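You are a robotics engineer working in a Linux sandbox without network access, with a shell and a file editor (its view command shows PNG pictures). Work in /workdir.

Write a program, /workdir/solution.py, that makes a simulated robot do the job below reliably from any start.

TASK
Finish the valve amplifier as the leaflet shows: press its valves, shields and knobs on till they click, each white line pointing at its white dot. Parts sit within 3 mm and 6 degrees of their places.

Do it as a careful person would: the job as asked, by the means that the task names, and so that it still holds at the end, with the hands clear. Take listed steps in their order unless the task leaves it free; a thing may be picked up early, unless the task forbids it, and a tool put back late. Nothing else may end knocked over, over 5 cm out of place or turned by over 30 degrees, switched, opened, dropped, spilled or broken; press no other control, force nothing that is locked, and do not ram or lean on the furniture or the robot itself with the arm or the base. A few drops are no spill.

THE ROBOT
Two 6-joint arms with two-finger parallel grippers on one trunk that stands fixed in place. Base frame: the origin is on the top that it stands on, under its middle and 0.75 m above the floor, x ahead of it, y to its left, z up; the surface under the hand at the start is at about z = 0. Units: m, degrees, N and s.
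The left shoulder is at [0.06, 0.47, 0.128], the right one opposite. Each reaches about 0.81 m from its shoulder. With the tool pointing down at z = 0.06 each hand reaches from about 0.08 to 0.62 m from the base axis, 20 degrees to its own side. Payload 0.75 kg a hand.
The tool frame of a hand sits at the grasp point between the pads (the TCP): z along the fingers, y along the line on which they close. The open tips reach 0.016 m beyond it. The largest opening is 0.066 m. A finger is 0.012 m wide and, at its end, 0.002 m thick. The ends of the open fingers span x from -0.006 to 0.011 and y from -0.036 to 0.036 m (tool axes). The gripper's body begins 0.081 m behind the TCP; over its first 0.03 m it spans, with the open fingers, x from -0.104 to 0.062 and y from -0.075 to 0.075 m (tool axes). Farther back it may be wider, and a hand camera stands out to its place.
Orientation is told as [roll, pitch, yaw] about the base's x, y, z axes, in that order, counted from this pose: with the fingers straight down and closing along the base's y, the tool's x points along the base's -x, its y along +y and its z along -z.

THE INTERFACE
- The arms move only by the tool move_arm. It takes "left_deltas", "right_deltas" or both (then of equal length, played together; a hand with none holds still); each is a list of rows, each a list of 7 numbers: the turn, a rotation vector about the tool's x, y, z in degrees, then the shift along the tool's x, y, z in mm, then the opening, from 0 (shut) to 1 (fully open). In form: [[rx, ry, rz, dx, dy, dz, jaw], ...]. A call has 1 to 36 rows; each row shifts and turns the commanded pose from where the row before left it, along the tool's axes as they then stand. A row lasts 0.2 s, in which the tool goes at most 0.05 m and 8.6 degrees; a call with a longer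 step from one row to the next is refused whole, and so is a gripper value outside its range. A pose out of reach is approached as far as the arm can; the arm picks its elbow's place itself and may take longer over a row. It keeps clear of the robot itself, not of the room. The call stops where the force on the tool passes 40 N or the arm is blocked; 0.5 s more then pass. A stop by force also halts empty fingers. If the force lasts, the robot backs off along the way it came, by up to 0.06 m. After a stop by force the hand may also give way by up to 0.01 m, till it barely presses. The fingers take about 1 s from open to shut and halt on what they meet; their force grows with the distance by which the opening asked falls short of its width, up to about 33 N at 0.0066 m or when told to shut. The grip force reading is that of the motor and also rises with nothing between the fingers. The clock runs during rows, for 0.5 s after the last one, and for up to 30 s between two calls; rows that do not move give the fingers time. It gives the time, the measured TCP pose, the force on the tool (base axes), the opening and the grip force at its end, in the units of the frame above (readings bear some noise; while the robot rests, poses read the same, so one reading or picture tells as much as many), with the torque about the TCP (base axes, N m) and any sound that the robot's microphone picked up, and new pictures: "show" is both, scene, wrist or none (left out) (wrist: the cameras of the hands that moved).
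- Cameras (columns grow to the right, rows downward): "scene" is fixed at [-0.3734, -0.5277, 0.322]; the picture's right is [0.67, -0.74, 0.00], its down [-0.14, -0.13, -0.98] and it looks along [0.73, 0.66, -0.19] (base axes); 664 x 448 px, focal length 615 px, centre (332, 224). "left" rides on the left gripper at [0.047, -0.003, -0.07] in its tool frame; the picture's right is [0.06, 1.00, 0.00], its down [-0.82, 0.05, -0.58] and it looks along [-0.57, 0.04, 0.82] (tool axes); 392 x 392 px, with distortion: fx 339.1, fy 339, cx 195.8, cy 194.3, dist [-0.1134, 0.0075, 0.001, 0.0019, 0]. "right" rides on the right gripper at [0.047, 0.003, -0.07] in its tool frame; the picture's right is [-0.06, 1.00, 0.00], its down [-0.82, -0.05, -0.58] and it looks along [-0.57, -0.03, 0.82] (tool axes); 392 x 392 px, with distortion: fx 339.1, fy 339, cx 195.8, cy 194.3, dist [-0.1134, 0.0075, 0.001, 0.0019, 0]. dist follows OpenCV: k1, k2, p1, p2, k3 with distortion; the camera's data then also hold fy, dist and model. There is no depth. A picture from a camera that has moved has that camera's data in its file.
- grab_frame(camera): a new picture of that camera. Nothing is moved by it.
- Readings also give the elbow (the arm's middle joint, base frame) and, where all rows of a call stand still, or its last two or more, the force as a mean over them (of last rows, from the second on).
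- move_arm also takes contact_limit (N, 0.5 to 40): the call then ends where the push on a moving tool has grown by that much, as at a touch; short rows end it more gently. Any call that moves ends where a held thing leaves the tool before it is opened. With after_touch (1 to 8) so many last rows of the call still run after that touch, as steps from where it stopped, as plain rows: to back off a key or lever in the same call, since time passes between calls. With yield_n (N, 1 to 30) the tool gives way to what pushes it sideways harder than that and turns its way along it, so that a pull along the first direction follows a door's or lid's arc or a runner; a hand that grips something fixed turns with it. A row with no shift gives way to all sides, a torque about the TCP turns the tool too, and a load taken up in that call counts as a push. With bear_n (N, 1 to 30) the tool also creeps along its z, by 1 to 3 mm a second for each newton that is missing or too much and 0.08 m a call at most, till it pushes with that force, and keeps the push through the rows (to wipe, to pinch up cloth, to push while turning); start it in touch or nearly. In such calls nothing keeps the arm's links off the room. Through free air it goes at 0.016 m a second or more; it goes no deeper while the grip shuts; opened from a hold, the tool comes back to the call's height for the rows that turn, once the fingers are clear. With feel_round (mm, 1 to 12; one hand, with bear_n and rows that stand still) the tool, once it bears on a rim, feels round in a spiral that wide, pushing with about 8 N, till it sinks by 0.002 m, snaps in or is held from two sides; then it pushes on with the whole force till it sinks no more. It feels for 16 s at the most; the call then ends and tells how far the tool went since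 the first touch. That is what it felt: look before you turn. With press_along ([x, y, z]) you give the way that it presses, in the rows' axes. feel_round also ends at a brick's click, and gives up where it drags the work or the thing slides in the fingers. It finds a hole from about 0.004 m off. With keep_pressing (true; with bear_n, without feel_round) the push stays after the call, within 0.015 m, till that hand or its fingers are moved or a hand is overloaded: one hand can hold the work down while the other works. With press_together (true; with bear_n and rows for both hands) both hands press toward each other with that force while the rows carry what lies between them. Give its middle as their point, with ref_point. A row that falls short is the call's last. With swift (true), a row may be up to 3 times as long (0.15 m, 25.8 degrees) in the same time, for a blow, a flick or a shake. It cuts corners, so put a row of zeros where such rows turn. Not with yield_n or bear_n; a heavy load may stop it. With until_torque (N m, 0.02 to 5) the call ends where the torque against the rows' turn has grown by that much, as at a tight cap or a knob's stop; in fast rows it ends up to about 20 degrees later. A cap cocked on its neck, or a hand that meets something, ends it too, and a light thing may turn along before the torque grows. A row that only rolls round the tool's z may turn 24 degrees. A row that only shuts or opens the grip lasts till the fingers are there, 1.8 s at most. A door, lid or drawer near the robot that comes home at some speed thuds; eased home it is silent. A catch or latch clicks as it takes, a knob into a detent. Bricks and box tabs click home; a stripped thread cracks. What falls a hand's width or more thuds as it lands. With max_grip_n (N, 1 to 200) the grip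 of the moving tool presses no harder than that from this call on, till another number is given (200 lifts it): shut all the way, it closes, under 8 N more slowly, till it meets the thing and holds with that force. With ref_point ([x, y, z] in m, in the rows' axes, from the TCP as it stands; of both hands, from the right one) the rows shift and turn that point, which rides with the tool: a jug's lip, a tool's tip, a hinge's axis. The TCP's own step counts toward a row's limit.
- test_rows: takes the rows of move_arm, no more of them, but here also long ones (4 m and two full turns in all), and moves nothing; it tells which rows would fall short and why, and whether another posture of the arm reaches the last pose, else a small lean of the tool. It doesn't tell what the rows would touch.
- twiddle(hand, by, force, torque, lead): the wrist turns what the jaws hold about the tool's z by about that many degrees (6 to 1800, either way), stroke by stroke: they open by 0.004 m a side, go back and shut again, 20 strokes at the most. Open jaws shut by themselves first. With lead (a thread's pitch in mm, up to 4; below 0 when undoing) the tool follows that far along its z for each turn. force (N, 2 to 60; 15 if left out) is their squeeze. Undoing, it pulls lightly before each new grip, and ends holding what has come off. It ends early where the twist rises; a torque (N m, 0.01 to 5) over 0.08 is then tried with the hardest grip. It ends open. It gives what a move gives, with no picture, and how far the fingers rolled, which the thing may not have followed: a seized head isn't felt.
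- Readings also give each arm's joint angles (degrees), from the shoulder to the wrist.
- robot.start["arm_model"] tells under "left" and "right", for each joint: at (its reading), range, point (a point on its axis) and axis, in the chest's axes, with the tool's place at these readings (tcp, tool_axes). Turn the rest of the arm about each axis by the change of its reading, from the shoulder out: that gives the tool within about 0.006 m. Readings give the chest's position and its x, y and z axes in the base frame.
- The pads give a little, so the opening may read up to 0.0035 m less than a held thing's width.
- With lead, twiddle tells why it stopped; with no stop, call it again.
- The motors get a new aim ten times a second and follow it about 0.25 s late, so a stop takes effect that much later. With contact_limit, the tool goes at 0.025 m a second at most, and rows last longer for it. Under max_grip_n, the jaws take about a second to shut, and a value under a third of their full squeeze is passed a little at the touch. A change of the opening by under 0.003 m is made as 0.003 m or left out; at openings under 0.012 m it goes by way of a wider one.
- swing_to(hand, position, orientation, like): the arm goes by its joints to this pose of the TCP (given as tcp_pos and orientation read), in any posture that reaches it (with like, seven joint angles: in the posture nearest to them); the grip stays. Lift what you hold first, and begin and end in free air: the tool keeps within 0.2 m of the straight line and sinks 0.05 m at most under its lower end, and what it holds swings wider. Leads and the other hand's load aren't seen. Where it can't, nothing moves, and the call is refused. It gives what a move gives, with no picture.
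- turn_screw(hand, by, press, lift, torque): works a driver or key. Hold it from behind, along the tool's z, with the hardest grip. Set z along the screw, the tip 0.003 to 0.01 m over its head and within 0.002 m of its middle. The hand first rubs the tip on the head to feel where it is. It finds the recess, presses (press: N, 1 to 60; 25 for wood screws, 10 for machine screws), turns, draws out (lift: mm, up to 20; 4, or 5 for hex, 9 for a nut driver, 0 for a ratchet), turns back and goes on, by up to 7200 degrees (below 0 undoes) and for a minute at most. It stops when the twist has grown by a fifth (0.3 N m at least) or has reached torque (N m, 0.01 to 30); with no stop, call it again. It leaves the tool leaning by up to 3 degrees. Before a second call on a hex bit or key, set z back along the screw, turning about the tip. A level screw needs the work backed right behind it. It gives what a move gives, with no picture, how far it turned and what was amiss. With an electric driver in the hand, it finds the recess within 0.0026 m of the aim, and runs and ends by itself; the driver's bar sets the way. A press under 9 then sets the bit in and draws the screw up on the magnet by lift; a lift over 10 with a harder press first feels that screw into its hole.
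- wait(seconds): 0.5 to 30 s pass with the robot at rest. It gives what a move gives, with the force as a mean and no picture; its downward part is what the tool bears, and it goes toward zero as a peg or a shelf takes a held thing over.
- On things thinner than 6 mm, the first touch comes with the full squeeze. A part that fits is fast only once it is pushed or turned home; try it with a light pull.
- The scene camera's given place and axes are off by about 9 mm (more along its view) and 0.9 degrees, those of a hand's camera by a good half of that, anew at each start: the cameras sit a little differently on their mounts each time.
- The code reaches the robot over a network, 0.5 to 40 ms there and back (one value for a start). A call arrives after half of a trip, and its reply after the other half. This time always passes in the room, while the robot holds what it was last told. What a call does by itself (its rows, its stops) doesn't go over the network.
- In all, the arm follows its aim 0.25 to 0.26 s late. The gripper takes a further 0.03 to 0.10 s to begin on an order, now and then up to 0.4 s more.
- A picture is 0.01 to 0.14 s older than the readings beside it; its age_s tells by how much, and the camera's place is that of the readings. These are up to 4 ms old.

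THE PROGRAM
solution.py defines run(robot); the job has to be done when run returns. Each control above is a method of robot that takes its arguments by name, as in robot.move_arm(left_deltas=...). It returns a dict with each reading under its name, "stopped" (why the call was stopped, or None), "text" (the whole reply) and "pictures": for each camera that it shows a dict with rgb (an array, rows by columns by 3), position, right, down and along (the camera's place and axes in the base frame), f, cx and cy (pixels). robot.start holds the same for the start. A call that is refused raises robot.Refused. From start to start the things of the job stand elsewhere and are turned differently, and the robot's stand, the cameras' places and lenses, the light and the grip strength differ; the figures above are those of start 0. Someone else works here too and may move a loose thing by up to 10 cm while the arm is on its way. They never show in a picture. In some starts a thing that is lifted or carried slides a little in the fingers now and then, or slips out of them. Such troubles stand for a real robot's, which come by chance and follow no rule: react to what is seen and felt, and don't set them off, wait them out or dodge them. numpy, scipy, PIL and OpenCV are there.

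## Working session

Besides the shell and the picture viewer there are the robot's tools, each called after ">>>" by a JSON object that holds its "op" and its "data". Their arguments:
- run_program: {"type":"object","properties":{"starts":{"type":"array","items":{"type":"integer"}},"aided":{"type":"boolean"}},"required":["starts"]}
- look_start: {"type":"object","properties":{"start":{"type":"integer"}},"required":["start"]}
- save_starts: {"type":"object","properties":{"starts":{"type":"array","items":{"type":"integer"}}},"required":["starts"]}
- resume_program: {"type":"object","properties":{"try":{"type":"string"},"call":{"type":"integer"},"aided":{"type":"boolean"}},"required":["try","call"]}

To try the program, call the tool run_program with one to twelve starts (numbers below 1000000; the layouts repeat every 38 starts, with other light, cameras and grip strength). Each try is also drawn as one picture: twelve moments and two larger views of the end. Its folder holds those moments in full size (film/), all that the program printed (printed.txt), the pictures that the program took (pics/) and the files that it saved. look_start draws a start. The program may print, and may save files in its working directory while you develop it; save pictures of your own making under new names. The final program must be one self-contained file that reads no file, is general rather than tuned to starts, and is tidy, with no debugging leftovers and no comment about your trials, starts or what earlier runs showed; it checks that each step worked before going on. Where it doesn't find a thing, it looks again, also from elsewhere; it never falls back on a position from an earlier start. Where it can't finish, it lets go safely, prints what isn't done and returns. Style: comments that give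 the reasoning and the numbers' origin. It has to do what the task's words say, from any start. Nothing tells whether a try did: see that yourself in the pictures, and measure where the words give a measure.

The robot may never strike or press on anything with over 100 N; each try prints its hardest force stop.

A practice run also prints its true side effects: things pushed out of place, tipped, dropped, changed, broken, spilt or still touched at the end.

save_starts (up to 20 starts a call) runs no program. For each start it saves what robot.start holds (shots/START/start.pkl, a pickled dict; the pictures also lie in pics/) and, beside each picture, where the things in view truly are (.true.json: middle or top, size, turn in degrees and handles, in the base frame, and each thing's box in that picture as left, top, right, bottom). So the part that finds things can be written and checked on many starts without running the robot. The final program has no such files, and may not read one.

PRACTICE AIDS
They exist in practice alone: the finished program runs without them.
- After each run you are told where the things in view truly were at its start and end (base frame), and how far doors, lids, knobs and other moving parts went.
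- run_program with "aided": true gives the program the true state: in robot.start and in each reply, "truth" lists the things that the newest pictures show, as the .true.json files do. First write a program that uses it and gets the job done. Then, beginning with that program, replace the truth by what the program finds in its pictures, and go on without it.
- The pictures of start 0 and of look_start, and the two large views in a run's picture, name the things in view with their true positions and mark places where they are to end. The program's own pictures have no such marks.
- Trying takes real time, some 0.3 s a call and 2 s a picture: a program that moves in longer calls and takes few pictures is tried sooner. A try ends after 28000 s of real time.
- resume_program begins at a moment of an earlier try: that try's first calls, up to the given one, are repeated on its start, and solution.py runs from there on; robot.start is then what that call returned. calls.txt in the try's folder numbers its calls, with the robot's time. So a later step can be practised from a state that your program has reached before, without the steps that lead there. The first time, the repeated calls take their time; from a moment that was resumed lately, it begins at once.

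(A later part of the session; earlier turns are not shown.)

```bash
cd /workdir; sed -n 1,130p src/b_view.py
```

```text
# --------------------------------------------------------------------------- pictures

class View:
    """A hand camera's picture with the pose that it was taken from."""

    def __init__(self, arm, q, picture, width):
        self.arm, self.q, self.width = arm, q, width
        self.rgb = np.asarray(picture["rgb"], np.uint8)
        self.size = np.array(self.rgb.shape[1::-1])
        self.focal = np.array([picture["f"], picture.get("fy", picture["f"])])
        self.centre = np.array([picture["cx"], picture["cy"]])
        self.dist = np.asarray(picture.get("dist", np.zeros(5)), float)
        self.place()

    def place(self):
        self.tool = self.arm.tool(self.q)
        self.camera = self.tool @ self.arm.mount()

    def project(self, points, camera=None):
        """Pixels of points; those behind the camera or far outside its field get (-99, -99)."""
        P = (camera or self.camera).local(points)
        depth = np.maximum(P[..., 2], 1e-4)
        x, y = P[..., 0] / depth, P[..., 1] / depth
        k1, k2, p1, p2, k3 = self.dist
        r2 = x * x + y * y
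        radial = 1 + r2 * (k1 + r2 * (k2 + r2 * k3))
        uv = np.stack([x * radial + 2 * p1 * x * y + p2 * (r2 + 2 * x * x),
                       y * radial + 2 * p2 * x * y + p1 * (r2 + 2 * y * y)], -1)
        return np.where((r2 < 1.5)[..., None], uv * self.focal + self.centre, -99.0)

    def inside(self, uv, border=2):
        return np.all((uv >= border) & (uv <= self.size - 1 - border), axis=-1)

    def pixel_size(self, point):
        return max(self.camera.local(point)[2], 0.03) / self.focal[0]


def sample(image, uv):
    """Bilinear values of an image at pixels of any array shape; zero outside it."""
    flat = uv.reshape(-1, 2).astype(np.float32)
    grid = np.zeros((len(flat) // 1024 + 1, 1024, 2), np.float32)
    grid.reshape(-1, 2)[:len(flat)] = flat
    values = cv2.remap(image, grid, None, cv2.INTER_LINEAR)
    return values.reshape(-1, *image.shape[2:])[:len(flat)].reshape(uv.shape[:-1] + image.shape[2:])


def square(count, step):
    """A centred square grid of points in the plane z = 0."""
    line = (np.arange(count) - (count - 1) / 2) * step
    return np.stack([*np.meshgrid(line, line), np.zeros((count, count))], -1)


def vertex(before, at, after):
    """Where the parabola through three equally spaced values peaks, from the middle one."""
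    return np.clip((before - after) / np.minimum(2 * (before - 2 * at + after), -1e-9), -1, 1)


def aimed(arm, eye, target, roll):
    """The tool pose that puts the camera at `eye`, facing `target`, its picture's right toward `roll`."""
    along = unit(target - eye)
    down = unit(np.cross(along, heading(roll)))
    return Pose(np.stack([np.cross(down, along), down, along], -1), eye) @ arm.mount().inv()


# --------------------------------------------------------------------------- the amplifier

# The amplifier's frame lies on the table under its middle: x along the sockets, from GAIN to VOLUME,
# y toward the transformers. Its measures were triangulated from hand camera pictures.
DECK, SOCKET_TOP = 50.7 * MM, 64.5 * MM
SOCKETS = np.array([[-75, -2], [-25, -2], [26, -2], [75, -2]]) * MM
SHAFTS = np.array([[-62, -60], [0, -60], [62, -60]]) * MM
AMID_MARKS = np.array([0, -30 * MM, DECK])
SOCKET_DOT, SHAFT_DOT = heading(-90 * DEG), heading(-135 * DEG)
PATCH_STEP = 0.4 * MM


def drawn(half, shape):
    """A smooth-edged template of a shape(x, y), given in mm."""
    count = int(2 * half * MM / PATCH_STEP)
    x, y, _ = np.moveaxis(square(4 * count, PATCH_STEP / 4) / MM, -1, 0)
    return cv2.resize(shape(x, y).astype(np.float32), (count, count), interpolation=cv2.INTER_AREA)


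def socket_face(x, y):
    face = (np.hypot(x, y) < 15.5) & (np.hypot(x, y) > 4.2) & ~((np.abs(x) < 1.3) & (np.abs(y + 2.8) < 2.8))
    for pin in (np.arange(8) + 0.5) * 45 * DEG:
        face &= np.hypot(x - 8.7 * np.sin(pin), y - 8.7 * np.cos(pin)) > 1.4
    return face


def deck_marks():
    """(place, template) of the 4 socket faces, the 7 white dots and the 30 dial ticks."""
    dot = drawn(4.8, lambda x, y: np.hypot(x, y) < 3)
    marks = [(np.r_[xy, SOCKET_TOP], drawn(11.2, socket_face)) for xy in SOCKETS]
    marks += [(np.r_[xy, DECK] + 24 * MM * SOCKET_DOT, dot) for xy in SOCKETS]
    marks += [(np.r_[xy, DECK] + 18 * MM * SHAFT_DOT, dot) for xy in SHAFTS]
    for angle in np.arange(-45, 199, 27) * DEG:
        c, s, _ = heading(angle)
        tick = drawn(3.6, lambda x, y: (np.abs(x * c + y * s) < 2) & (np.abs(y * c - x * s) < 0.5))
        marks += [(np.r_[xy, DECK] + 16.26 * MM * heading(angle), tick) for xy in SHAFTS]
    return marks


MARKS = deck_marks()


def match_marks(view, amp, marks, reach):
    """Looks for deck marks within `reach` of where they should be. Gives their places and pixels.
    Correlation is normalised, so that glare on the deck does no harm."""
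    red = np.float32(view.rgb[..., 0])
    places, pixels = [], []
    for place, template in marks:
        if not view.inside(view.project(amp @ place), 5):
            continue
        grid = square(len(template) + 2 * int(reach / PATCH_STEP), PATCH_STEP)
        patch = sample(red, view.project(amp @ (place + grid)).clip(0, view.size - 1))
        blur = 0.9 * view.pixel_size(amp @ place) / PATCH_STEP
        template = cv2.GaussianBlur(template, (0, 0), blur, borderType=cv2.BORDER_REPLICATE)
        score = cv2.matchTemplate(patch, template, cv2.TM_CCOEFF_NORMED)
        row, column = np.unravel_index(score.argmax(), score.shape)
        if score.max() > 0.7 and 0 < min(row, column) and max(row, column) < len(score) - 1:
            peak = np.array([column + vertex(*score[row, column - 1:column + 2]),
                             row + vertex(*score[row - 1:row + 2, column])])
            places.append(place)
            pixels.append(view.project(amp @ (place + np.r_[(peak - (len(score) - 1) / 2) * PATCH_STEP, 0])))
    return np.reshape(places, (-1, 3)), np.reshape(pixels, (-1, 2))
```

```bash
cd /workdir; cat src/d_find.py
```

```text
# --------------------------------------------------------------------------- finding things by their outlines

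FLAT_SIZE, FLAT_FOCAL = 432, 340.0
RED, BLACK, GLINT = range(3)


def ramp(x, low, high):
    return np.clip((x - low) / (high - low), 0, 1)


def blur(image, pixels):
    return cv2.GaussianBlur(np.float32(image), (0, 0), pixels)


def slopes(image):
    return [cv2.Scharr(image, -1, *order, scale=1 / 32) for order in ((1, 0), (0, 1))]


def packed(*layers):
    """Maps are kept as whole thousandths, which halves the memory that they take."""
    return (np.dstack(layers) * 1000).astype(np.int16)


def unpacked(values):
    return values * np.float32(0.001)


class Evidence:
    """What a view says of outlines, in a picture without distortion. `edges` holds their direction at twice
    its angle, with a strength relative to the surroundings so that light and shade count alike. `cues` holds
    how red, black and glinting it is, and `depth` how far off a known thing bars the sight."""

    def __init__(self, view, screens):
        self.view, self.camera = view, view.camera
        rays = square(FLAT_SIZE, 1 / FLAT_FOCAL) + UP
        uv = view.project(rays, Pose()).astype(np.float32)
        picture = np.log(cv2.remap(view.rgb, uv, None, cv2.INTER_CUBIC, borderMode=cv2.BORDER_REPLICATE) + np.float32(20))
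        smooth = blur(picture, 0.7)
        gx, gy = slopes(smooth)
        (gxx, gxy), (_, gyy) = slopes(gx), slopes(gy)
        # With the curvature added, a thin line answers in its middle, as a step does.
        xx, yy, xy = gx * gx + gxx * gxx + gxy * gxy, gy * gy + gyy * gyy + gxy * gxy, gx * gy + gxy * (gxx + gyy)
        power, lines = (xx + yy).mean(-1), np.dstack([(xx - yy).mean(-1), 2 * xy.mean(-1)])
        # Slopes under 0.015 a pixel are grain.
        self.edges = packed(lines / (0.5 * power + blur(power, 3) + 0.015 ** 2)[..., None])

        depth = np.full((FLAT_SIZE // 3,) * 2, 9.0)
        for screen in screens:
            depth = np.minimum(depth, screen.depth(self.camera.p, rays[1::3, 1::3] @ self.camera.R.T))
        depth = cv2.resize(depth, (FLAT_SIZE,) * 2, interpolation=cv2.INTER_NEAREST) * view.inside(uv, 3)
        for sign in (1, -1):
            corners = np.array([[(x, sign * (view.width / 2 + y), z) for x in (least, most) for y in (inner, outer)]
                                for z, least, most, inner, outer in FINGER[2:]])
            for piece in zip(corners, corners[1:]):
                hull = cv2.convexHull(self.pixels(view.tool @ np.vstack(piece)).astype(np.int32))
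                cv2.fillConvexPoly(depth, hull, 0)
                cv2.polylines(depth, [hull], True, 0, 8)
        self.depth = packed(depth)

        # Pins, mica and the chrome cap glint: they have strong edges in more than one direction.
        glint = np.sqrt(np.maximum(blur(power, 4) - np.linalg.norm(blur(lines, 4), axis=-1), 0) / 2)
        light = smooth.max(-1)
        self.cues = packed(ramp(smooth[..., 0] - smooth[..., 1], 0.35, 0.7),
                           ramp(np.percentile(light[depth > 0], 70) - light, 0.3, 0.8), ramp(glint, 0.025, 0.065))
        # Green and blue tell white from the red base as well as from the black one.
        self.white = packed(picture[..., 1:].mean(-1))[..., 0]

    def pixels(self, points):
        P = self.camera.local(points)
        return P[..., :2] / np.maximum(P[..., 2:], 1e-3) * FLAT_FOCAL + (FLAT_SIZE - 1) / 2

    def at(self, layers, points):
        return unpacked(sample(layers, self.pixels(points)))

    def shows(self, points, depth=None):
        free = self.at((self.depth if depth is None else depth)[..., 0], points)
        return free > np.abs(self.camera.local(points)[..., 2] - 3 * MM)

    def uncovered(self, others):
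        """Where in the picture there is none of the other parts."""
        free = np.ones(self.white.shape, np.uint8)
        for part in others:
            if self.camera.local(part.pose.p)[2] > part.kind.length:
                cv2.fillConvexPoly(free, cv2.convexHull(self.pixels(part.pose @ part.kind.skin).astype(np.int32)), 0)
        return cv2.erode(free, None)[..., None]

    def widened(self, pixels, others, with_cues=True):
        """Edges with depth, and cues. They are spread out, for poses that are still some pixels off, and lack
        what other parts account for."""
        free = self.uncovered(others)
        edges = self.edges * free
        if pixels > 0.5:
            edges = blur(edges, pixels) * np.float32(np.hypot(1, pixels / 1.1))
            edges /= np.maximum(unpacked(cv2.magnitude(*cv2.split(edges))), 1)[..., None]
        cues = blur(self.cues * free, max(pixels, 1)).astype(np.int16) if with_cues else None
        return np.dstack([edges.astype(np.int16), self.depth]), cues


def pieces(corners, length=4.5):
    """Cuts a line through corners (mm) into pieces of about a length."""
    corners = np.asarray(corners, float)
    runs = [along(a, b, 2 + int(np.linalg.norm(b - a) / length)) for a, b in zip(corners, corners[1:])]
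    return np.vstack([np.stack([run[:-1], run[1:]], 1) for run in runs])


def ring(x, y, z, radius):
    angles = np.linspace(0, 2 * np.pi, 1 + 2 * max(4, int(0.7 * radius)))
    return pieces(np.c_[x + radius * np.cos(angles), y + radius * np.sin(angles), z + 0 * angles], 99)


def oblong(x, y, z):
    return pieces([(-x, -y, z), (x, -y, z), (x, y, z), (-x, y, z), (-x, -y, z)], 6)


class Shape:
    """An outline that can be laid over pictures. Its pose is a middle and a direction: for the things that
    lie flat on the table that of their x axis. `strength` is how well each piece shows as a rule."""

    free, spots = np.array([1, 1, 0]), ()

    def __init__(self, lines, strength=0.7):
        self.lines, self.strength = lines * MM, np.full(len(lines), strength, np.float32)
        self.lever = np.linalg.norm(self.lines, axis=-1).mean()
        # The pieces' weights for each 5 degrees of the eye's elevation.
        self.weights = np.tile(self.strength, (37, 1))

    def frames(self, directions, to_eye):
        up = np.broadcast_to(UP, directions.shape)
        return np.stack([directions, np.cross(up, directions), up], -1)

    def score(self, camera, maps, middles, directions, stride):
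        """For each pose: the length of outline, in pixels, that a view bears out less half of what it should,
        and the length that it can see. Rough poses are tried with every few pieces, and more leniently."""
        to_eye = unit(camera.p - middles)
        frames = self.frames(directions, to_eye)
        elevation = np.arcsin(np.sum(frames[..., 2] * to_eye, -1).clip(-1, 1)) / DEG
        seen_as = np.concatenate([camera.R.T @ frames, camera.local(middles)[..., None]], -1).astype(np.float32)

        def project(points):
            x, y, z = seen_as.transpose(1, 0, 2) @ np.c_[points, np.ones(len(points))].T.astype(np.float32)
            z = np.maximum(z, 10 * MM)
            return x / z * FLAT_FOCAL + (FLAT_SIZE - 1) / 2, y / z * FLAT_FOCAL + (FLAT_SIZE - 1) / 2, z

        def read(layers, u, v):
            return [unpacked(layer) for layer in cv2.split(cv2.remap(layers, u, v, cv2.INTER_LINEAR))]

        (u0, v0, z), (u1, v1, _) = project(self.lines[::stride, 0]), project(self.lines[::stride, 1])
        du, dv = u1 - u0, v1 - v0
        straight, slanted, depth = read(maps[0], (u0 + u1) / 2, (v0 + v1) / 2)
        length = np.sqrt(du * du + dv * dv) + 1e-6
        edge = np.maximum((straight * (dv * dv - du * du) - 2 * slanted * du * dv) / (length * length), -0.3)
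        weight = self.weights[np.round(elevation / 5).astype(int) + 18, ::stride] * length * (depth > z - 5 * MM)
        gain = stride * np.sum(weight * (edge - self.strength[::stride] / (1 + stride)), 1)
        seen = stride * weight.sum(1)
        if len(self.spots):
            cue, worth, steepest = self.spots[:, 3:].T
            u, v, z = project(self.spots[:, :3])
            weight = worth * MM * FLAT_FOCAL / z * (read(maps[0], u, v)[2] > z - 5 * MM) * (elevation[:, None] < steepest)
            gain += np.sum(weight * (np.choose(cue.astype(int), read(maps[1], u, v)) - 0.55), 1)
            seen += weight.sum(1)
        return gain, seen


class Kind(Shape):
    """A kind of part: a solid of revolution, given in mm from its foot. Its direction is that of its axis, and
    its outline's x faces the eye.
    body: cylinders (from height, to height, radius) that the hand has to respect
    holds: where it may be pinched (from height, to height, cost)
    opaque: frusta (height, radius, height, radius) that hide what lies behind them
    flanks: frusta with a strength
    rims: (height, radius, strength)
    grain: (from height, to height, radius, strength) where shading and highlights run along the axis
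    spots: (x, y, height, cue, worth in mm of outline, greatest elevation from which it shows)
    line: the white line's ends (radius, height, radius, height) and its width"""

    free = np.ones(3)

    def __init__(self, name, wanted, body, holds, opaque, flanks, rims, grain, spots=(), line=None):
        length = body[-1][1]
        self.name, self.wanted, self.holds = name, wanted, holds
        self.length, self.radius = length * MM, max(radius for _, _, radius in body) * MM
        self.body = np.array(body) - [length / 2, length / 2, 0]
        self.skin = np.vstack([ring(0, 0, h, r)[:, 0] for low, high, r in self.body
                               for h in np.linspace(low, high, 2 + int((high - low) / 10))]) * MM
        groups = [(pieces([(0, sign * r0, h0), (0, sign * r1, h1)]), strength)
                  for h0, r0, h1, r1, strength in flanks for sign in (1, -1)]
        groups += [(ring(0, 0, h, r), strength) for h, r, strength in rims]
        low, high, radius, strength = grain
        groups += [(pieces(radius * heading(angle * DEG) + np.outer([low, high], UP), 9), strength)
                   for angle in (-42, -13, 13, 42)]
        lines = np.vstack([group for group, _ in groups])
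        super().__init__(lines - UP * length / 2, [strength for group, strength in groups for _ in group])
        self.spots = np.array([(x * MM, y * MM, (h - length / 2) * MM, *rest) for x, y, h, *rest in spots])
        if line:
            r0, h0, r1, h1, width = np.array(line) * MM
            self.line, self.line_width = along(EX * r0 + UP * h0, EX * r1 + UP * h1, 10) - UP * self.length / 2, width
            self.line_faces = UP if h0 == h1 else EX
        _, slope, rise = unit(lines[:, 1] - lines[:, 0]).T
        for weights, elevation in zip(self.weights, np.arange(-90, 91, 5) * DEG):
            sight = np.array([np.cos(elevation), 0, np.sin(elevation)])
            x, y, z = np.moveaxis(lines[:, :1] + np.arange(1, length)[:, None] * sight, -1, 0)
            for h0, r0, h1, r1 in opaque:
                inside = (z > h0 + 0.5) & (z < h1 - 0.5) & (np.hypot(x, y) < np.interp(z, (h0, h1), (r0, r1)) - 0.7)
                weights[inside.any(1)] = 0
            # A cone's flank is its outline only when seen from the side, and the same goes for the grain.
            weights[(rise > 0.1) & (np.abs(slope * sight[2]) > 0.3)] = 0
            weights[(rise > 0.1) & (lines[:, 0, 0] * abs(sight[2]) > 0.75 * lines[:, 0, 0])] = 0

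    def frames(self, directions, to_eye):
        across = unit(np.cross(directions, to_eye))
        return np.stack([np.cross(across, directions), across, directions], -1)


def valve(name, length, base, mica, colour, worth):
    """From the foot up: spigot and pins, the base, glass with two mica discs, and a chrome cap."""
    socle, cone = (13, 14.9, base, 14.9), (length - 9.6, 12.5, length, 3.9)
    return Kind(name, 2,
                body=[(0, 13, 4), (13, base, 14.7), (base, length - 8, 13.8), (length - 8, length - 4, 8.5),
                      (length - 4, length, 4)],
                holds=[(base + 5, length - 14, 0), (16, base - 3, 0.5), (4, 9, 6)],
                opaque=[(0, 4, 13, 4), socle, (mica, 5, length - 20, 5), (length - 16, 11.5, *cone[:2]), cone],
                flanks=[(*socle, 0.8), (2, 9.4, 11, 9.4, 0.5), (2, 3.5, 11, 3.5, 0.5),
                        (base + 2, 14.1, length - 10, 14.1, 0.4), (*cone, 0.3)],
                rims=[(13.5, 14.7, 0.65), (base, 14.9, 0.5), (mica, 12.2, 0.75), (length - 21, 12.1, 0.4),
                      (length - 16.3, 12.6, 0.45), (*cone[:2], 0.4), (*cone[2:], 0.35)],
                grain=(mica + 3, length - 23, 14, 0.36),
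                spots=[(0, 0, length - 13, GLINT, 25, 91), (0, 0, 7, GLINT, 25, 30), (0, 0, mica - 2, GLINT, 12, 50)]
                + [(x, y, (13 + base) / 2, colour, worth, 68) for x, y in ((14, 0), (11, -9), (11, 9))],
                line=(15, 16, 15, base - 3, 3.1))


# All measures below were taken from hand camera pictures of the things in known places.
SHORT, TALL = VALVES = valve("short valve", 69, 30.3, 38.4, RED, 18), valve("tall valve", 95, 33.3, 42, BLACK, 3)
SHIELD = Kind("shield", 2, body=[(0, 76, 18.2)], holds=[(20, 64, 0)], opaque=[(0, 18, 76, 18)],
              flanks=[(2, 18, 74, 18, 0.85)], rims=[(0.3, 18.1, 0.7), (76, 16.9, 0.7), (76, 8.7, 0.7)],
              grain=(6, 70, 18, 0.36))
KNOB = Kind("knob", 3, body=[(0, 2.6, 11.7), (2.6, 18, 10.3)], holds=[(8, 12, 0)],
            opaque=[(0, 11.8, 2.6, 11.8), (0, 10.3, 17.5, 10.3)],
            flanks=[(0, 11.9, 2.6, 11.9, 0.7), (4, 10.4, 17, 10.4, 0.8)],
            rims=[(0.3, 11.9, 0.7), (17.8, 10.1, 0.6)], grain=(5.5, 15, 10.3, 0.36),
            spots=[(0, 0, 9, BLACK, 12, 91), (0, -6, 9, BLACK, 10, 91), (0, 6, 9, BLACK, 10, 91)],
            line=(1.5, 18, 9, 18, 2.6))

FOAM_TOP = 23.5 * MM
HOLES = np.array([(x, y) for x in (-31, 31) for y in (-35, 35)]) * MM
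VALVE_BOARD = Shape(np.vstack([oblong(56, 65.5, 23), oblong(62.5, 72.5, 8)] + [ring(*hole / MM, 23, 5.5) for hole in HOLES]))
KNOB_BOARD = Shape(oblong(65, 80, 8))
# The amplifier's deck, its wooden cheeks and the tops of its transformers.
AMPLIFIER = Shape(np.vstack([oblong(100, 90, 50.7), oblong(111, 92, 52)] + [oblong(33, 20, 102) + (x, 63, 0) for x in (-52, 52)]))
# The leaflet's edge and the frames of its pictures, as (across, up the sheet); it leans back by 30 degrees.
LEAFLET = Shape(np.vstack([pieces([(u, w / 2 - 98, w * 0.866) for u, w in line], 14) for line in (
    [(-210, 7), (210, 7), (210, 305), (-210, 305), (-210, 7)], [(-201, 145), (201, 145)],
    [(-201, 13), (201, 13), (201, 275), (-201, 275), (-201, 13)], [(-100.5, 13), (-100.5, 275)])]), 0.5)


def total_score(shape, evidences, maps, middles, directions, stride=1):
    gain, seen = np.zeros((2, len(middles)))
    for evidence, picture in zip(evidences, maps):
        x, y, z = evidence.camera.local(middles).T
        near = np.flatnonzero(np.maximum(np.abs(x), np.abs(y)) < 0.6 * z + 1.5 * shape.lever)
        for chunk in np.array_split(near, len(near) // 700 + 1) if len(near) else []:
            more = shape.score(evidence.camera, picture, middles[chunk], directions[chunk], stride)
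            gain[chunk] += more[0]
            seen[chunk] += more[1]
    return gain, seen


def distinct(gain, middles, directions, lever, apart, count):
    """The indices of the best poses that are not the same pose over again."""
    keys, kept = np.c_[middles, directions * lever], []
    left = np.argsort(-gain)[:200 * count]
    while len(left) and len(kept) < count:
        kept.append(left[0])
        left = left[np.sum((keys[left] - keys[left[0]]) ** 2, axis=1) > apart ** 2]
    return kept


def fit(shape, evidences, middles, directions, doubt, rng, count, others=()):
    """Climbs from rough poses, each within `doubt` of the truth if it is the right one, by random steps on
    ever sharper edges, and drops the poorer ones on the way. Gives (gain, seen, middle, direction), best first."""
    while True:
        maps = [e.widened(0.55 * doubt * FLAT_FOCAL / max(e.camera.p[2] - middles[0, 2], 0.15), others, len(shape.spots))
                for e in evidences]
        stride = 3 if doubt > 3 * MM else 2 if doubt > 1.5 * MM else 1
        gain, seen = total_score(shape, evidences, maps, middles, directions, stride)
        kept = distinct(gain, middles, directions, shape.lever, 1.5 * doubt + 2 * MM, count)
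        middles, directions, each = middles[kept], directions[kept], np.arange(len(kept))
        if doubt < 0.2 * MM:
            return list(zip(gain[kept], seen[kept], middles, directions))
        tries = int(np.clip(1000 / len(kept), 16, 120))
        for size in doubt * np.array([0.6, 0.45, 0.3]):
            steps = rng.normal(0, size, (2, len(kept), tries, 3)) * shape.free
            steps[:, :, 0] = 0
            moved, turned = middles[:, None] + steps[0], unit(directions[:, None] + steps[1] / shape.lever)
            gain, _ = total_score(shape, evidences, maps, moved.reshape(-1, 3), turned.reshape(-1, 3), stride)
            best = gain.reshape(len(kept), tries).argmax(1)
            middles, directions = moved[each, best], turned[each, best]
        doubt, count, maps = doubt / 2, max(count // 2, min(count, 4)), None


def find_flat(shape, evidences, low, high, yaws, rng):
    """The pose of a thing that lies flat somewhere between two corners, or None."""
    count = int(np.prod(np.subtract(high, low)) * np.ptp(yaws) * shape.lever / (7 * MM) ** 3)
    middles = np.c_[rng.uniform(low, high, (count, 2)), np.zeros(count)]
    gain, seen, middle, direction = fit(shape, evidences, middles, heading(rng.uniform(*yaws, count)), 6 * MM, rng, 60)[0]
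    return Pose(axes_from(UP, direction), middle) if gain > 0.07 * max(seen, 500) else None


class Part:
    """A loose or fitted part. Its pose lies at its middle, z along its axis and, once `lined`, x toward its
    white line. `quality` tells how well the pictures bear that out; `fitted` is the step that it has fulfilled."""

    def __init__(self, kind, middle, axis):
        self.kind, self.pose = kind, Pose(axes_from(axis, EX), middle)
        self.lined, self.fitted, self.quality = False, None, 0.0

    def solid(self):
        return Stack(self.pose, self.kind.body)

    def upright(self):
        return self.pose.R[2, 2] > np.cos(12 * DEG)

    def rests(self, scene):
        """Whether it touches something without being inside it. A spigot may be in a hole, a knob on a shaft."""
        points = np.vstack([self.kind.skin, -UP * self.kind.length / 2])
        gaps = room(scene.things(self), self.pose @ points, 10 * MM)
        return gaps.min() < 4 * MM and gaps[np.hypot(*points[:, :2].T) > 5 * MM].min() > -5 * MM


def resting_poses(kind, evidences, scene, low, high, rng):
    """Random poses in which a part might lie, stand or lean between two corners, whose heights are those
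    of the ground. Its first spot is put only where the views agree on that spot's cue."""
    ahead = kind.spots[0, 2] if len(kind.spots) else 0
    least, most = np.add(low, UP * 6 * MM), np.add(high, UP * (kind.length / 2 + ahead + 5 * MM))
    places = rng.uniform(least, most, (int(np.prod(most - least) / (4.5 * MM) ** 3), 3))
    if len(kind.spots):
        cue, shown = np.zeros((2, len(places)))
        for evidence in evidences:
            layer = (evidence.cues * evidence.uncovered(scene.parts))[..., int(kind.spots[0, 3])]
            shows = evidence.shows(places)
            cue += shows * evidence.at(blur(layer, 3), places)
            shown += shows
        places = places[np.argsort((0.5 - cue) / (shown + 1))[:3000]]
    places = places[room(scene.things(), places) > 0.5 * kind.radius]
    count = 150000 if len(kind.spots) else 300000
    mode = rng.choice(3, count, p=[0.5, 0.1, 0.4])
    rise = np.choose(mode, [rng.normal(0, 0.06, count), rng.choice([1, 1, -1], count), rng.uniform(-0.4, 1, count)])
    level = np.sqrt(1 - rise ** 2)
    directions = heading(rng.uniform(0, 2 * np.pi, count)) * level[:, None] + rise[:, None] * UP
    middles = rng.choice(places, count) + rng.normal(0, 1.5 * MM, (count, 3)) - ahead * directions
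    lowest = middles[:, 2] - np.abs(rise) * kind.length / 2 - level * kind.radius
    kept = (lowest > low[2] - 8 * MM) & (lowest < high[2] + 5 * MM)
    return middles[kept], directions[kept]


def find_parts(kinds, evidences, scene, low, high, rng):
    """Adds missing parts to the scene, the surest first, since each then accounts for what it covers."""
    while set(kinds) & set(scene.missing()):
        known, pool = len(scene.parts), []
        for kind in kinds:
            if kind in scene.missing():
                poses = resting_poses(kind, evidences, scene, low, high, rng)
                pool += [Part(kind, *found[2:]) for found in fit(kind, evidences, *poses, 5 * MM, rng, 400, scene.parts)]
        while True:
            maps = [evidence.widened(0, scene.parts) for evidence in evidences]
            scores = [(*np.ravel(total_score(part.kind, evidences, maps, part.pose.p[None], part.pose.R[None, :, 2])), part)
                      for part in pool if part.kind in scene.missing() and part.rests(scene)]
            gain, seen, part = max(scores, key=lambda score: score[0], default=(0, 1, None))
            if gain < max(40, 0.04 * seen):
                break
            part.quality = gain / seen
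            scene.parts.append(part)
        if len(scene.parts) == known:
            break


def aligned(kind, pose, evidence, reach, others=()):
    """The pose shifted across the line of sight so that it suits one view best, and how well it then does."""
    for step, pixels in ((reach / 8, 1), (reach / 40, 0)):
        middles = pose.p + square(17, step).reshape(-1, 3) @ axes_from(pose.p - evidence.camera.p, EX).T
        directions = np.tile(pose.R[:, 2], (len(middles), 1))
        gain, seen = total_score(kind, [evidence], [evidence.widened(pixels, others)], middles, directions)
        best = np.argmax(gain - np.linalg.norm(middles - pose.p, axis=1) / MM)
        pose = Pose(pose.R, middles[best])
    return pose, gain[best] / (seen[best] + 30)


def line_contrast(kind, pose, evidence, angles, offset=0.0, others=()):
    """For the white line turned to each angle about the pose's z: how well a view shows both of its edges,
    and the share of it that is in sight."""
    axes = pose.R @ turns(UP, angles)
    middles, across = pose.p + np.einsum("aij,kj->aki", axes, kind.line + EY * offset), axes[:, None, :, 1]
    sight = unit(evidence.camera.p - middles)
    shows = evidence.shows(middles, evidence.depth * evidence.uncovered(others))
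    shows &= np.sum(sight * (axes @ kind.line_faces)[:, None], -1) > 0.12
    shows &= np.abs(np.sum(sight * across, -1)) < 0.8
    blurred = 1.2 * evidence.view.pixel_size(pose.p)
    steps = [evidence.at(evidence.white, middles + side * across * (kind.line_width / 2 - blurred))
             - evidence.at(evidence.white, middles + side * across * (kind.line_width / 2 + blurred)) for side in (1, -1)]
    contrast = np.sqrt(np.sqrt(np.maximum(steps[0], 0) * np.maximum(steps[1], 0)))
    return (contrast * shows).sum(1) / np.maximum(shows.sum(1), 3), shows.mean(1)


def summit(angles, values):
    """The middle of the highest peak."""
    offsets = wrapped(angles - angles[values.argmax()])
    weights = np.maximum(values - 0.8 * values.max(), 1e-9) * (np.abs(offsets) < 15 * DEG)
    return angles[values.argmax()] + weights @ offsets / weights.sum()


def find_line(kind, pose, evidences, others):
    """Looks all round a part for its white line, which unlike a highlight stays put from view to view.
    Gives the line's angle about the pose's z, and by how much it outdoes anything else."""
    angles, total, views = np.arange(360) * DEG, 0, 0
    for evidence in evidences:
        contrast, share = line_contrast(kind, aligned(kind, pose, evidence, 1.5 * MM, others)[0], evidence, angles, 0, others)
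        total, views = total + contrast * np.minimum(2 * share, 1), views + np.minimum(2 * share, 1)
    clarity = total / (views + 0.5)
    return summit(angles, clarity), clarity.max() - np.roll(clarity, -clarity.argmax())[25:-25].max()


def line_turn(kind, pose, evidence, others=()):
    """By how much a part's line is turned from the pose's x in one close view, and how well it shows.
    A knob's line tells that by its own direction, wherever its middle may be."""
    angles = np.arange(-32, 32.1, 0.5) * DEG
    offsets = np.arange(-2, 2.1, 0.1) * MM if kind is KNOB else [0]
    contrast = np.max([line_contrast(kind, pose, evidence, angles, offset, others)[0] for offset in offsets], 0)
    return summit(angles, contrast ** 4), contrast.max()


def slide_between(kind, held, before, after, rng):
    """How a part has slid between the pads from one picture to another, in the tool frame; None if it hasn't.
    The camera rides with the part, so the part's edges stay on the same pixels unless it slides."""
    strong = (before.depth[::2, ::2, 0] > 0) & (np.linalg.norm(unpacked(before.edges[::2, ::2]), axis=-1) > 0.35)
    rays = (square(FLAT_SIZE, 1 / FLAT_FOCAL) + UP)[::2, ::2][strong]
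    # Each edge is taken to lie where its ray has gone 4 mm into the part, or else as deep as it goes.
    points = before.view.arm.mount() @ (rays[:, None] * np.arange(40, 190, 3)[:, None] * MM)
    gaps = np.maximum(Stack(held, kind.body).distance(points), -4 * MM)
    own = np.flatnonzero(gaps.min(1) < 0.7 * MM)
    if len(own) < 50:
        return None
    own = own[::len(own) // 900 + 1]
    points, edges = points[own, gaps[own].argmin(1)], unpacked(before.edges[::2, ::2][strong][own])

    # One picture hardly tells depth, so slides downward, as that was then or is now, count as the likeliest.
    ways = np.array([5 * before.view.tool.R[2], 5 * after.view.tool.R[2], 1.2 * EX, 1.2 * UP]) * [MM, 0, MM]
    axis = held.R[:, 2]
    pinch = held.p + axis * np.clip((UP * 9 * MM - held.p) @ axis, -kind.length / 2, kind.length / 2)
    best = np.zeros((1, 5))
    for pixels, size in ((4, 1.2), (2.5, 0.5), (1.5, 0.2), (0.8, 0.08)):
        tried = np.vstack([np.zeros(5), best, rng.choice(best, 1500) + rng.normal(0, size, (1500, 5))])
        R = turns(EY, tried[:, 4] * 8 * DEG)
        slides = Pose(R, pinch - R @ pinch + tried[:, :4] @ ways)
        found = after.at(after.widened(pixels, (), False)[0], placed(after.view.tool @ slides, points))
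        match = np.mean(np.sum(found[..., :2] * edges, -1) * (found[..., 2] > 0), 1)
        order = np.argsort(0.02 * np.linalg.norm(tried, axis=1) - match)
        best = tried[order[:30]]
    # A part that is where it was matches by 0.2 to 0.4.
    return slides[order[0]] if match[order[0]] > max(1.3 * match[0], 0.13) else None


def refit(part, evidences, others, rng):
    """Fits a part anew, either way round, and looks for its line. True if the views leave no doubt."""
    kind = part.kind

    def near(middle, axis, spread):
        middles = middle + rng.normal(0, spread, (2000, 3))
        directions = unit(axis + rng.normal(0, 2 * spread / kind.lever, (2000, 3)))
        return fit(kind, evidences, middles, directions, 3 * MM, rng, 24, others)[0]

    first = near(part.pose.p, part.pose.R[:, 2], 4 * MM)
    (gain, seen, middle, axis), (second, *_) = sorted([first, near(first[2], -first[3], 2 * MM)], key=lambda found: -found[0])
    # What nearly stands does stand: at a slant it would fall.
    part.pose, part.quality = Pose(axes_from(UP if axis[2] > np.cos(6 * DEG) else axis, EX), middle), gain / (seen + 100)
    part.margin, part.line = gain - second, None  # DEV
    if kind is SHIELD or not part.upright():
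        return gain - second > 40
    angle, clarity = find_line(kind, part.pose, evidences, others)
    part.line = angle, clarity  # DEV
    part.pose, part.lined = part.pose @ Pose(turn(UP * angle)), clarity > 0.2
    return part.lined
```

```bash
cd /workdir; cat src/e_plan.py
```

```text
# --------------------------------------------------------------------------- how to hold a part and where to put it

ROLLS = np.arange(0, 360, 15) * DEG
PAD_MIDDLE = 2 * MM
MOVE_COST = 3.0
# The pads spring back by up to 1.8 mm each, so it takes more of a gap than that to let go.
RELEASE_GAP = 2.5 * MM


def grip_poses(grips):
    """The tool's pose in the part's frame for grips (height on the axis that is pinched, how far beyond the
    TCP that is, the tool's angle from the axis, its roll about the axis, the fingers' gap before they shut)."""
    height, beyond, pitch, roll, _ = np.moveaxis(grips, -1, 0)
    R = turns(UP, roll) @ turns(EY, pitch + np.pi)
    return Pose(R, height[..., None] * UP - PAD_MIDDLE * R[..., 0] - beyond[..., None] * R[..., 2])


def grip_width(kind, grips):
    return 2 * MM * kind.body[np.minimum(np.searchsorted(kind.body[:, 1], grips[..., 0] / MM), len(kind.body) - 1), 2]


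def grip_spans(kind, grips, least=0.0):
    """The fingers' openings when shut and when open, with at least a given gap."""
    return grip_width(kind, grips)[..., None] + np.maximum(grips[..., 4:], least) * [0, 2]


def finger_points(tools, openings):
    return placed(tools, fingers(0) + openings[..., None, None] * (fingers(1) - fingers(0)))


def holding_cost(kind, grips):
    """How poor grips are in themselves: infinite where the hand would be in the part's way."""
    height, beyond, pitch, _, gap = np.moveaxis(grips, -1, 0)
    tools, body = grip_poses(grips), Stack(Pose(), kind.body)
    free = body.distance(finger_points(tools, grip_width(kind, grips))).min(-1) > -1.8 * MM
    free &= (body.distance(placed(tools, HAND_BALLS[:, :3])) - HAND_BALLS[:, 3]).min(-1) > 1 * MM
    low, high, price = np.transpose(kind.holds) * [[MM], [MM], [1]]
    held = height[..., None] + kind.length / 2
    cost = np.where((held >= low - 1e-6) & (held <= high + 1e-6), price, np.inf).min(-1)
    # Near the tips the pads are narrow, so a part is held by little there, above all if it lies across them.
    cost = cost + (0.15 + np.sin(pitch) ** 2) * (np.maximum(beyond - 4 * MM, 0) / (5 * MM)) ** 2 + cramped(gap)
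    return np.where(free & (beyond > -6 * MM) & (beyond < 13 * MM) & (gap < 10 * MM), cost, np.inf)


def unseen_cost(kind, grips, mount):
    """For fitting, the hand's camera has to show the white line: within its field, not at too flat an angle
    and, on a valve, from in front, where an error of the valve's place doesn't look like a turn."""
    if kind is SHIELD:
        return 0
    cameras = grip_poses(grips) @ mount
    sight = unit(cameras.p - kind.line.mean(0))
    outside = np.maximum(np.arccos(-np.sum(sight * cameras.R[..., 2], -1)) - 24 * DEG, 0) / (2.5 * DEG)
    flat = np.maximum(0.25 - sight @ kind.line_faces, 0) / 0.07
    aside = wrapped(grips[..., 3] - np.pi) / (40 * DEG) * (kind in VALVES)
    return np.minimum(outside ** 2 + flat ** 2 + aside ** 2, 8)


def cramped(clearance):
    """Places are known to about 1 mm, and the hand keeps to its way about as well."""
    return (np.maximum(5 * MM - clearance, 0) / (2.5 * MM)) ** 2 + (np.maximum(2.5 * MM - clearance, 0) / MM) ** 2


def way_out(tools):
    """The way up that doesn't take the fingers toward what lies between them."""
    closing = tools.R[..., 1]
    return unit(UP - closing[..., 2:] * closing)


def reach_cost(arm, solids, tools, rise):
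    """How awkward an array of tool poses are for an arm to get into and to rise out of."""
    q, high = arm.solve(tools), arm.solve(tools.shifted(way_out(tools) * rise))
    spare = np.minimum(range_left(q), range_left(high))
    tilt = np.arccos(-tools.R[..., 2, 2].clip(-1, 1))
    # A stretched arm is imprecise, and so is one that works at the end of a joint's range.
    cost = (tilt / (38 * DEG)) ** 2 + (np.maximum(47 * DEG - q[..., 2], 0) / (9 * DEG)) ** 2
    cost += (np.maximum(9 * DEG - spare, 0) / (6 * DEG)) ** 2
    # Plans stay short of the hard limits, since a part never sits in the hand quite as planned.
    cost += (np.maximum(4 * DEG - spare, 0) / (0.7 * DEG)) ** 2 + (np.maximum(tilt - 67 * DEG, 0) / (2 * DEG)) ** 2
    cost += (np.maximum(np.abs(q[..., 3]) - 90 * DEG, 0) / (30 * DEG)) ** 2
    for barred in arm.barred:
        cost += 20 * (np.abs(q - barred).max(-1) < 12 * DEG)
    cost[(spare < 0.5 * DEG) | (tilt > 76 * DEG) | (np.abs(q - high).max(-1) > 40 * DEG)] = np.inf
    usable = cost < np.inf
    if usable.any():
        q, tools = q[usable], tools[usable]
        forearm = along(tools.p - HAND * tools.R[:, :, 2], arm.elbow(q), 8)
        clearance = np.minimum(room(solids, forearm).min(0) - LINK_RADIUS, own_room(arm, q, tools))
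        cost[usable] += np.where(clearance > -5 * MM, cramped(clearance), np.inf)
    return cost


def hand_room(solids, tools, spans):
    """The room that the hand has in a list of poses, with its fingers at either end of their span, and on
    its way out of them, till it is above the amplifier's deck."""
    least = room(solids, finger_points(tools, spans[:, 0]), 5 * MM).min(-1)
    for rise in np.array([0, 20, 40, 60]) * MM:
        poses = tools.shifted(way_out(tools) * rise)
        least = np.minimum(least, room(solids, finger_points(poses, spans[:, 1]), 5 * MM).min(-1))
        if rise < 30 * MM:
            least = np.minimum(least, (room(solids, placed(poses, HAND_BALLS[:, :3]), 40 * MM) - HAND_BALLS[:, 3]).min(-1))
    return least


class Place:
    """Somewhere to take a part from or to put it. `entry` is how far it has to be lowered after it first
    meets something; `onward` is, for each roll about its axis, the cost of what would be left to do."""

    def __init__(self, pose, entry=0.0, final=False):
        self.pose, self.entry, self.final = pose, entry, final
        self.onward = np.zeros(len(ROLLS))

    def rolled(self):
        return self.pose @ Pose(turns(UP, ROLLS), np.zeros((len(ROLLS), 3)))

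    def costs(self, arms, solids, tools, spans):
        """The cost of an array of tool poses for each arm, and the room that they have."""
        cost = np.array([reach_cost(arm, solids, tools, self.entry + 25 * MM) for arm in arms])
        usable = cost.min(0) < np.inf
        clearance = np.full(usable.shape, -np.inf)
        if usable.any():
            clearance[usable] = hand_room(solids, tools[usable], np.broadcast_to(spans, (*usable.shape, 2))[usable])
        return cost * (2 if self.final else 1) + cramped(clearance), clearance


Plan = namedtuple("Plan", "cost room part arm grip place")


def grip_grid(kind):
    """A kind's usable grips, by rolls and all else, and what each costs in itself."""
    heights = [h for low, high, _ in kind.holds for h in np.linspace(low, high, 2 + int((high - low) / 14))]
    # A knob is so low that only the very tips can take it.
    grips = np.array([(h * MM - kind.length / 2, beyond * MM, pitch * DEG, 0, 4 * MM) for h in heights
                      for beyond in ((9, 12) if kind is KNOB else (2, 9)) for pitch in range(-130, 131, 10)])
    cost = holding_cost(kind, grips)
    return grips[cost < np.inf] + ROLLS[:, None, None] * np.eye(5)[3], cost[cost < np.inf]


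def plan_move(arms, solids, part, goal, stops, rng):
    """The first move of the cheapest way to bring a part to its goal, if need be with stops where it is put
    down and taken anew, or by the other hand."""
    kind, here = part.kind, Place(part.pose, 25 * MM)
    grips, holding = grip_grid(kind)
    tools, spans = grip_poses(grips), grip_spans(kind, grips)

    def table(place):
        """Costs by the part's roll at the place, by arm, and by grip."""
        cost = place.costs(arms, solids, place.pose @ tools, spans)[0]
        return np.array([np.roll(cost, -k, axis=1) for k in range(len(ROLLS))])

    def unseen(grips, place):
        return unseen_cost(kind, grips, arms[0].mount()) if place.final else 0

    places = [goal] + stops
    tables = [table(place) + unseen(grips, place) for place in places]
    for stop in stops:
        stop.onward = np.full(len(ROLLS), np.inf)
    for _ in range(3):
        ahead = np.min([(costs + place.onward[:, None, None, None]).min(0) for place, costs in zip(places, tables)], 0)
        for stop, costs in zip(stops, tables[1:]):
            stop.onward = (costs + ahead + holding).min(axis=(1, 2, 3)) + MOVE_COST

    # Only a part that stands upright keeps its roll when the fingers shut.
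    direct = kind is SHIELD or (part.lined and part.upright())
    first, options = table(here)[0] + holding, []
    for place, costs in list(zip(places, tables))[0 if direct else 1:]:
        total = first + costs + place.onward[:, None, None, None]
        for side, arm in enumerate(arms):
            roll, *index = np.unravel_index(total[:, side].argmin(), total[:, side].shape)
            options.append((total[:, side].min(), len(options), arm, grips[tuple(index)], place, roll))

    def polished(cost, _, arm, grip, place, roll):
        """Tight spots lie between the grid's steps."""
        for size in (1, 1, 0.7, 0.5, 0.3):
            tried = grip + rng.normal(0, size, (120, 5)) * [3 * MM, 3 * MM, 6 * DEG, 7 * DEG, 1.5 * MM]
            tried[0] = grip
            held = grip_poses(tried)
            taking, room_here = here.costs([arm], solids, part.pose @ held, grip_spans(kind, tried))
            putting, room_there = place.costs([arm], solids, place.rolled()[roll] @ held, grip_spans(kind, tried, RELEASE_GAP))
            total = taking[0] + putting[0] + holding_cost(kind, tried) + unseen(tried, place) + place.onward[roll]
            best = total.argmin()
            grip = tried[best]
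        return Plan(total[best], min(room_here[best], room_there[best], grip[4]), part, arm, grip, place)

    plans = [polished(*option) for option in sorted(options)[:4] if option[0] < np.inf]
    return min(plans, key=lambda plan: plan.cost, default=Plan(np.inf, -np.inf, part, None, None, None))


def best_grip(arms, solids, part, grips, spans, own_costs=0):
    """The arm and the one of some grips that best suit a part which is to stay where it is."""
    costs = Place(part.pose, final=True).costs(arms, solids, part.pose @ grip_poses(grips), spans)[0] + own_costs
    if costs.min() > 40:
        raise Setback(f"the hand can't get at a {part.kind.name}")
    side, *index = np.unravel_index(costs.argmin(), costs.shape)
    return arms[side], grips[tuple(index)]


def goal_place(amp, kind, index):
    """A valve's base sits on its socket, a shield on the deck, a knob 1.3 mm above it."""
    if kind is KNOB:
        xy, foot, line, entry = SHAFTS[index], DECK + 1.3 * MM, SHAFT_DOT, 12.5 * MM
    elif kind is SHIELD:
        xy, foot, line, entry = SOCKETS[index], DECK - 0.7 * MM, EX, 70 * MM
    else:
        xy, foot, line, entry = SOCKETS[index], SOCKET_TOP - 13 * MM, SOCKET_DOT, 13 * MM
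    goal = Place(amp @ Pose(axes_from(UP, line), np.r_[xy, foot + kind.length / 2]), entry, final=True)
    if kind is not SHIELD:
        goal.onward[1:] = np.inf
    return goal


def free_holes(scene, part):
    """A valve can stand only in a hole of its board."""
    others = [other.solid() for other in scene.parts if other is not part]
    poses = [scene.valve_board @ Pose(p=np.r_[hole, FOAM_TOP - 13 * MM + part.kind.length / 2]) for hole in HOLES]
    return [Place(pose, 13 * MM) for pose in poses if room(others, pose @ part.kind.skin).min() > 4 * MM]


def level_places(scene, part, standing, bare, rng, count=7):
    """Free places where a part can stand, on the table or the knobs' board, or lie on the table."""
    kind, solids, places = part.kind, scene.solids(part), []
    for _ in range(400):
        axis = UP if standing else heading(rng.uniform(0, 7))
        floor = rng.choice([0, 8 * MM]) if standing else 0
        middle = np.r_[rng.uniform([0.14, -0.33], [0.46, 0.33]) + scene.amp.p[:2] * [0, 1], floor]
        # All round it the ground is level and nothing stands near.
        around = middle + heading(ROLLS) * (kind.radius + 8 * MM)
        around = np.vstack([around + (axis - axis * UP) * kind.length * end for end in (-0.5, 0, 0.5)])
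        level = np.abs(room(solids, around + UP * 12 * MM) - 12 * MM).max() < 0.5 * MM
        if level and (floor or bare(around)):
            places.append(Place(Pose(axes_from(axis, EX), middle + UP * (kind.length / 2 if standing else kind.radius))))
        if len(places) == count:
            break
    return places
```

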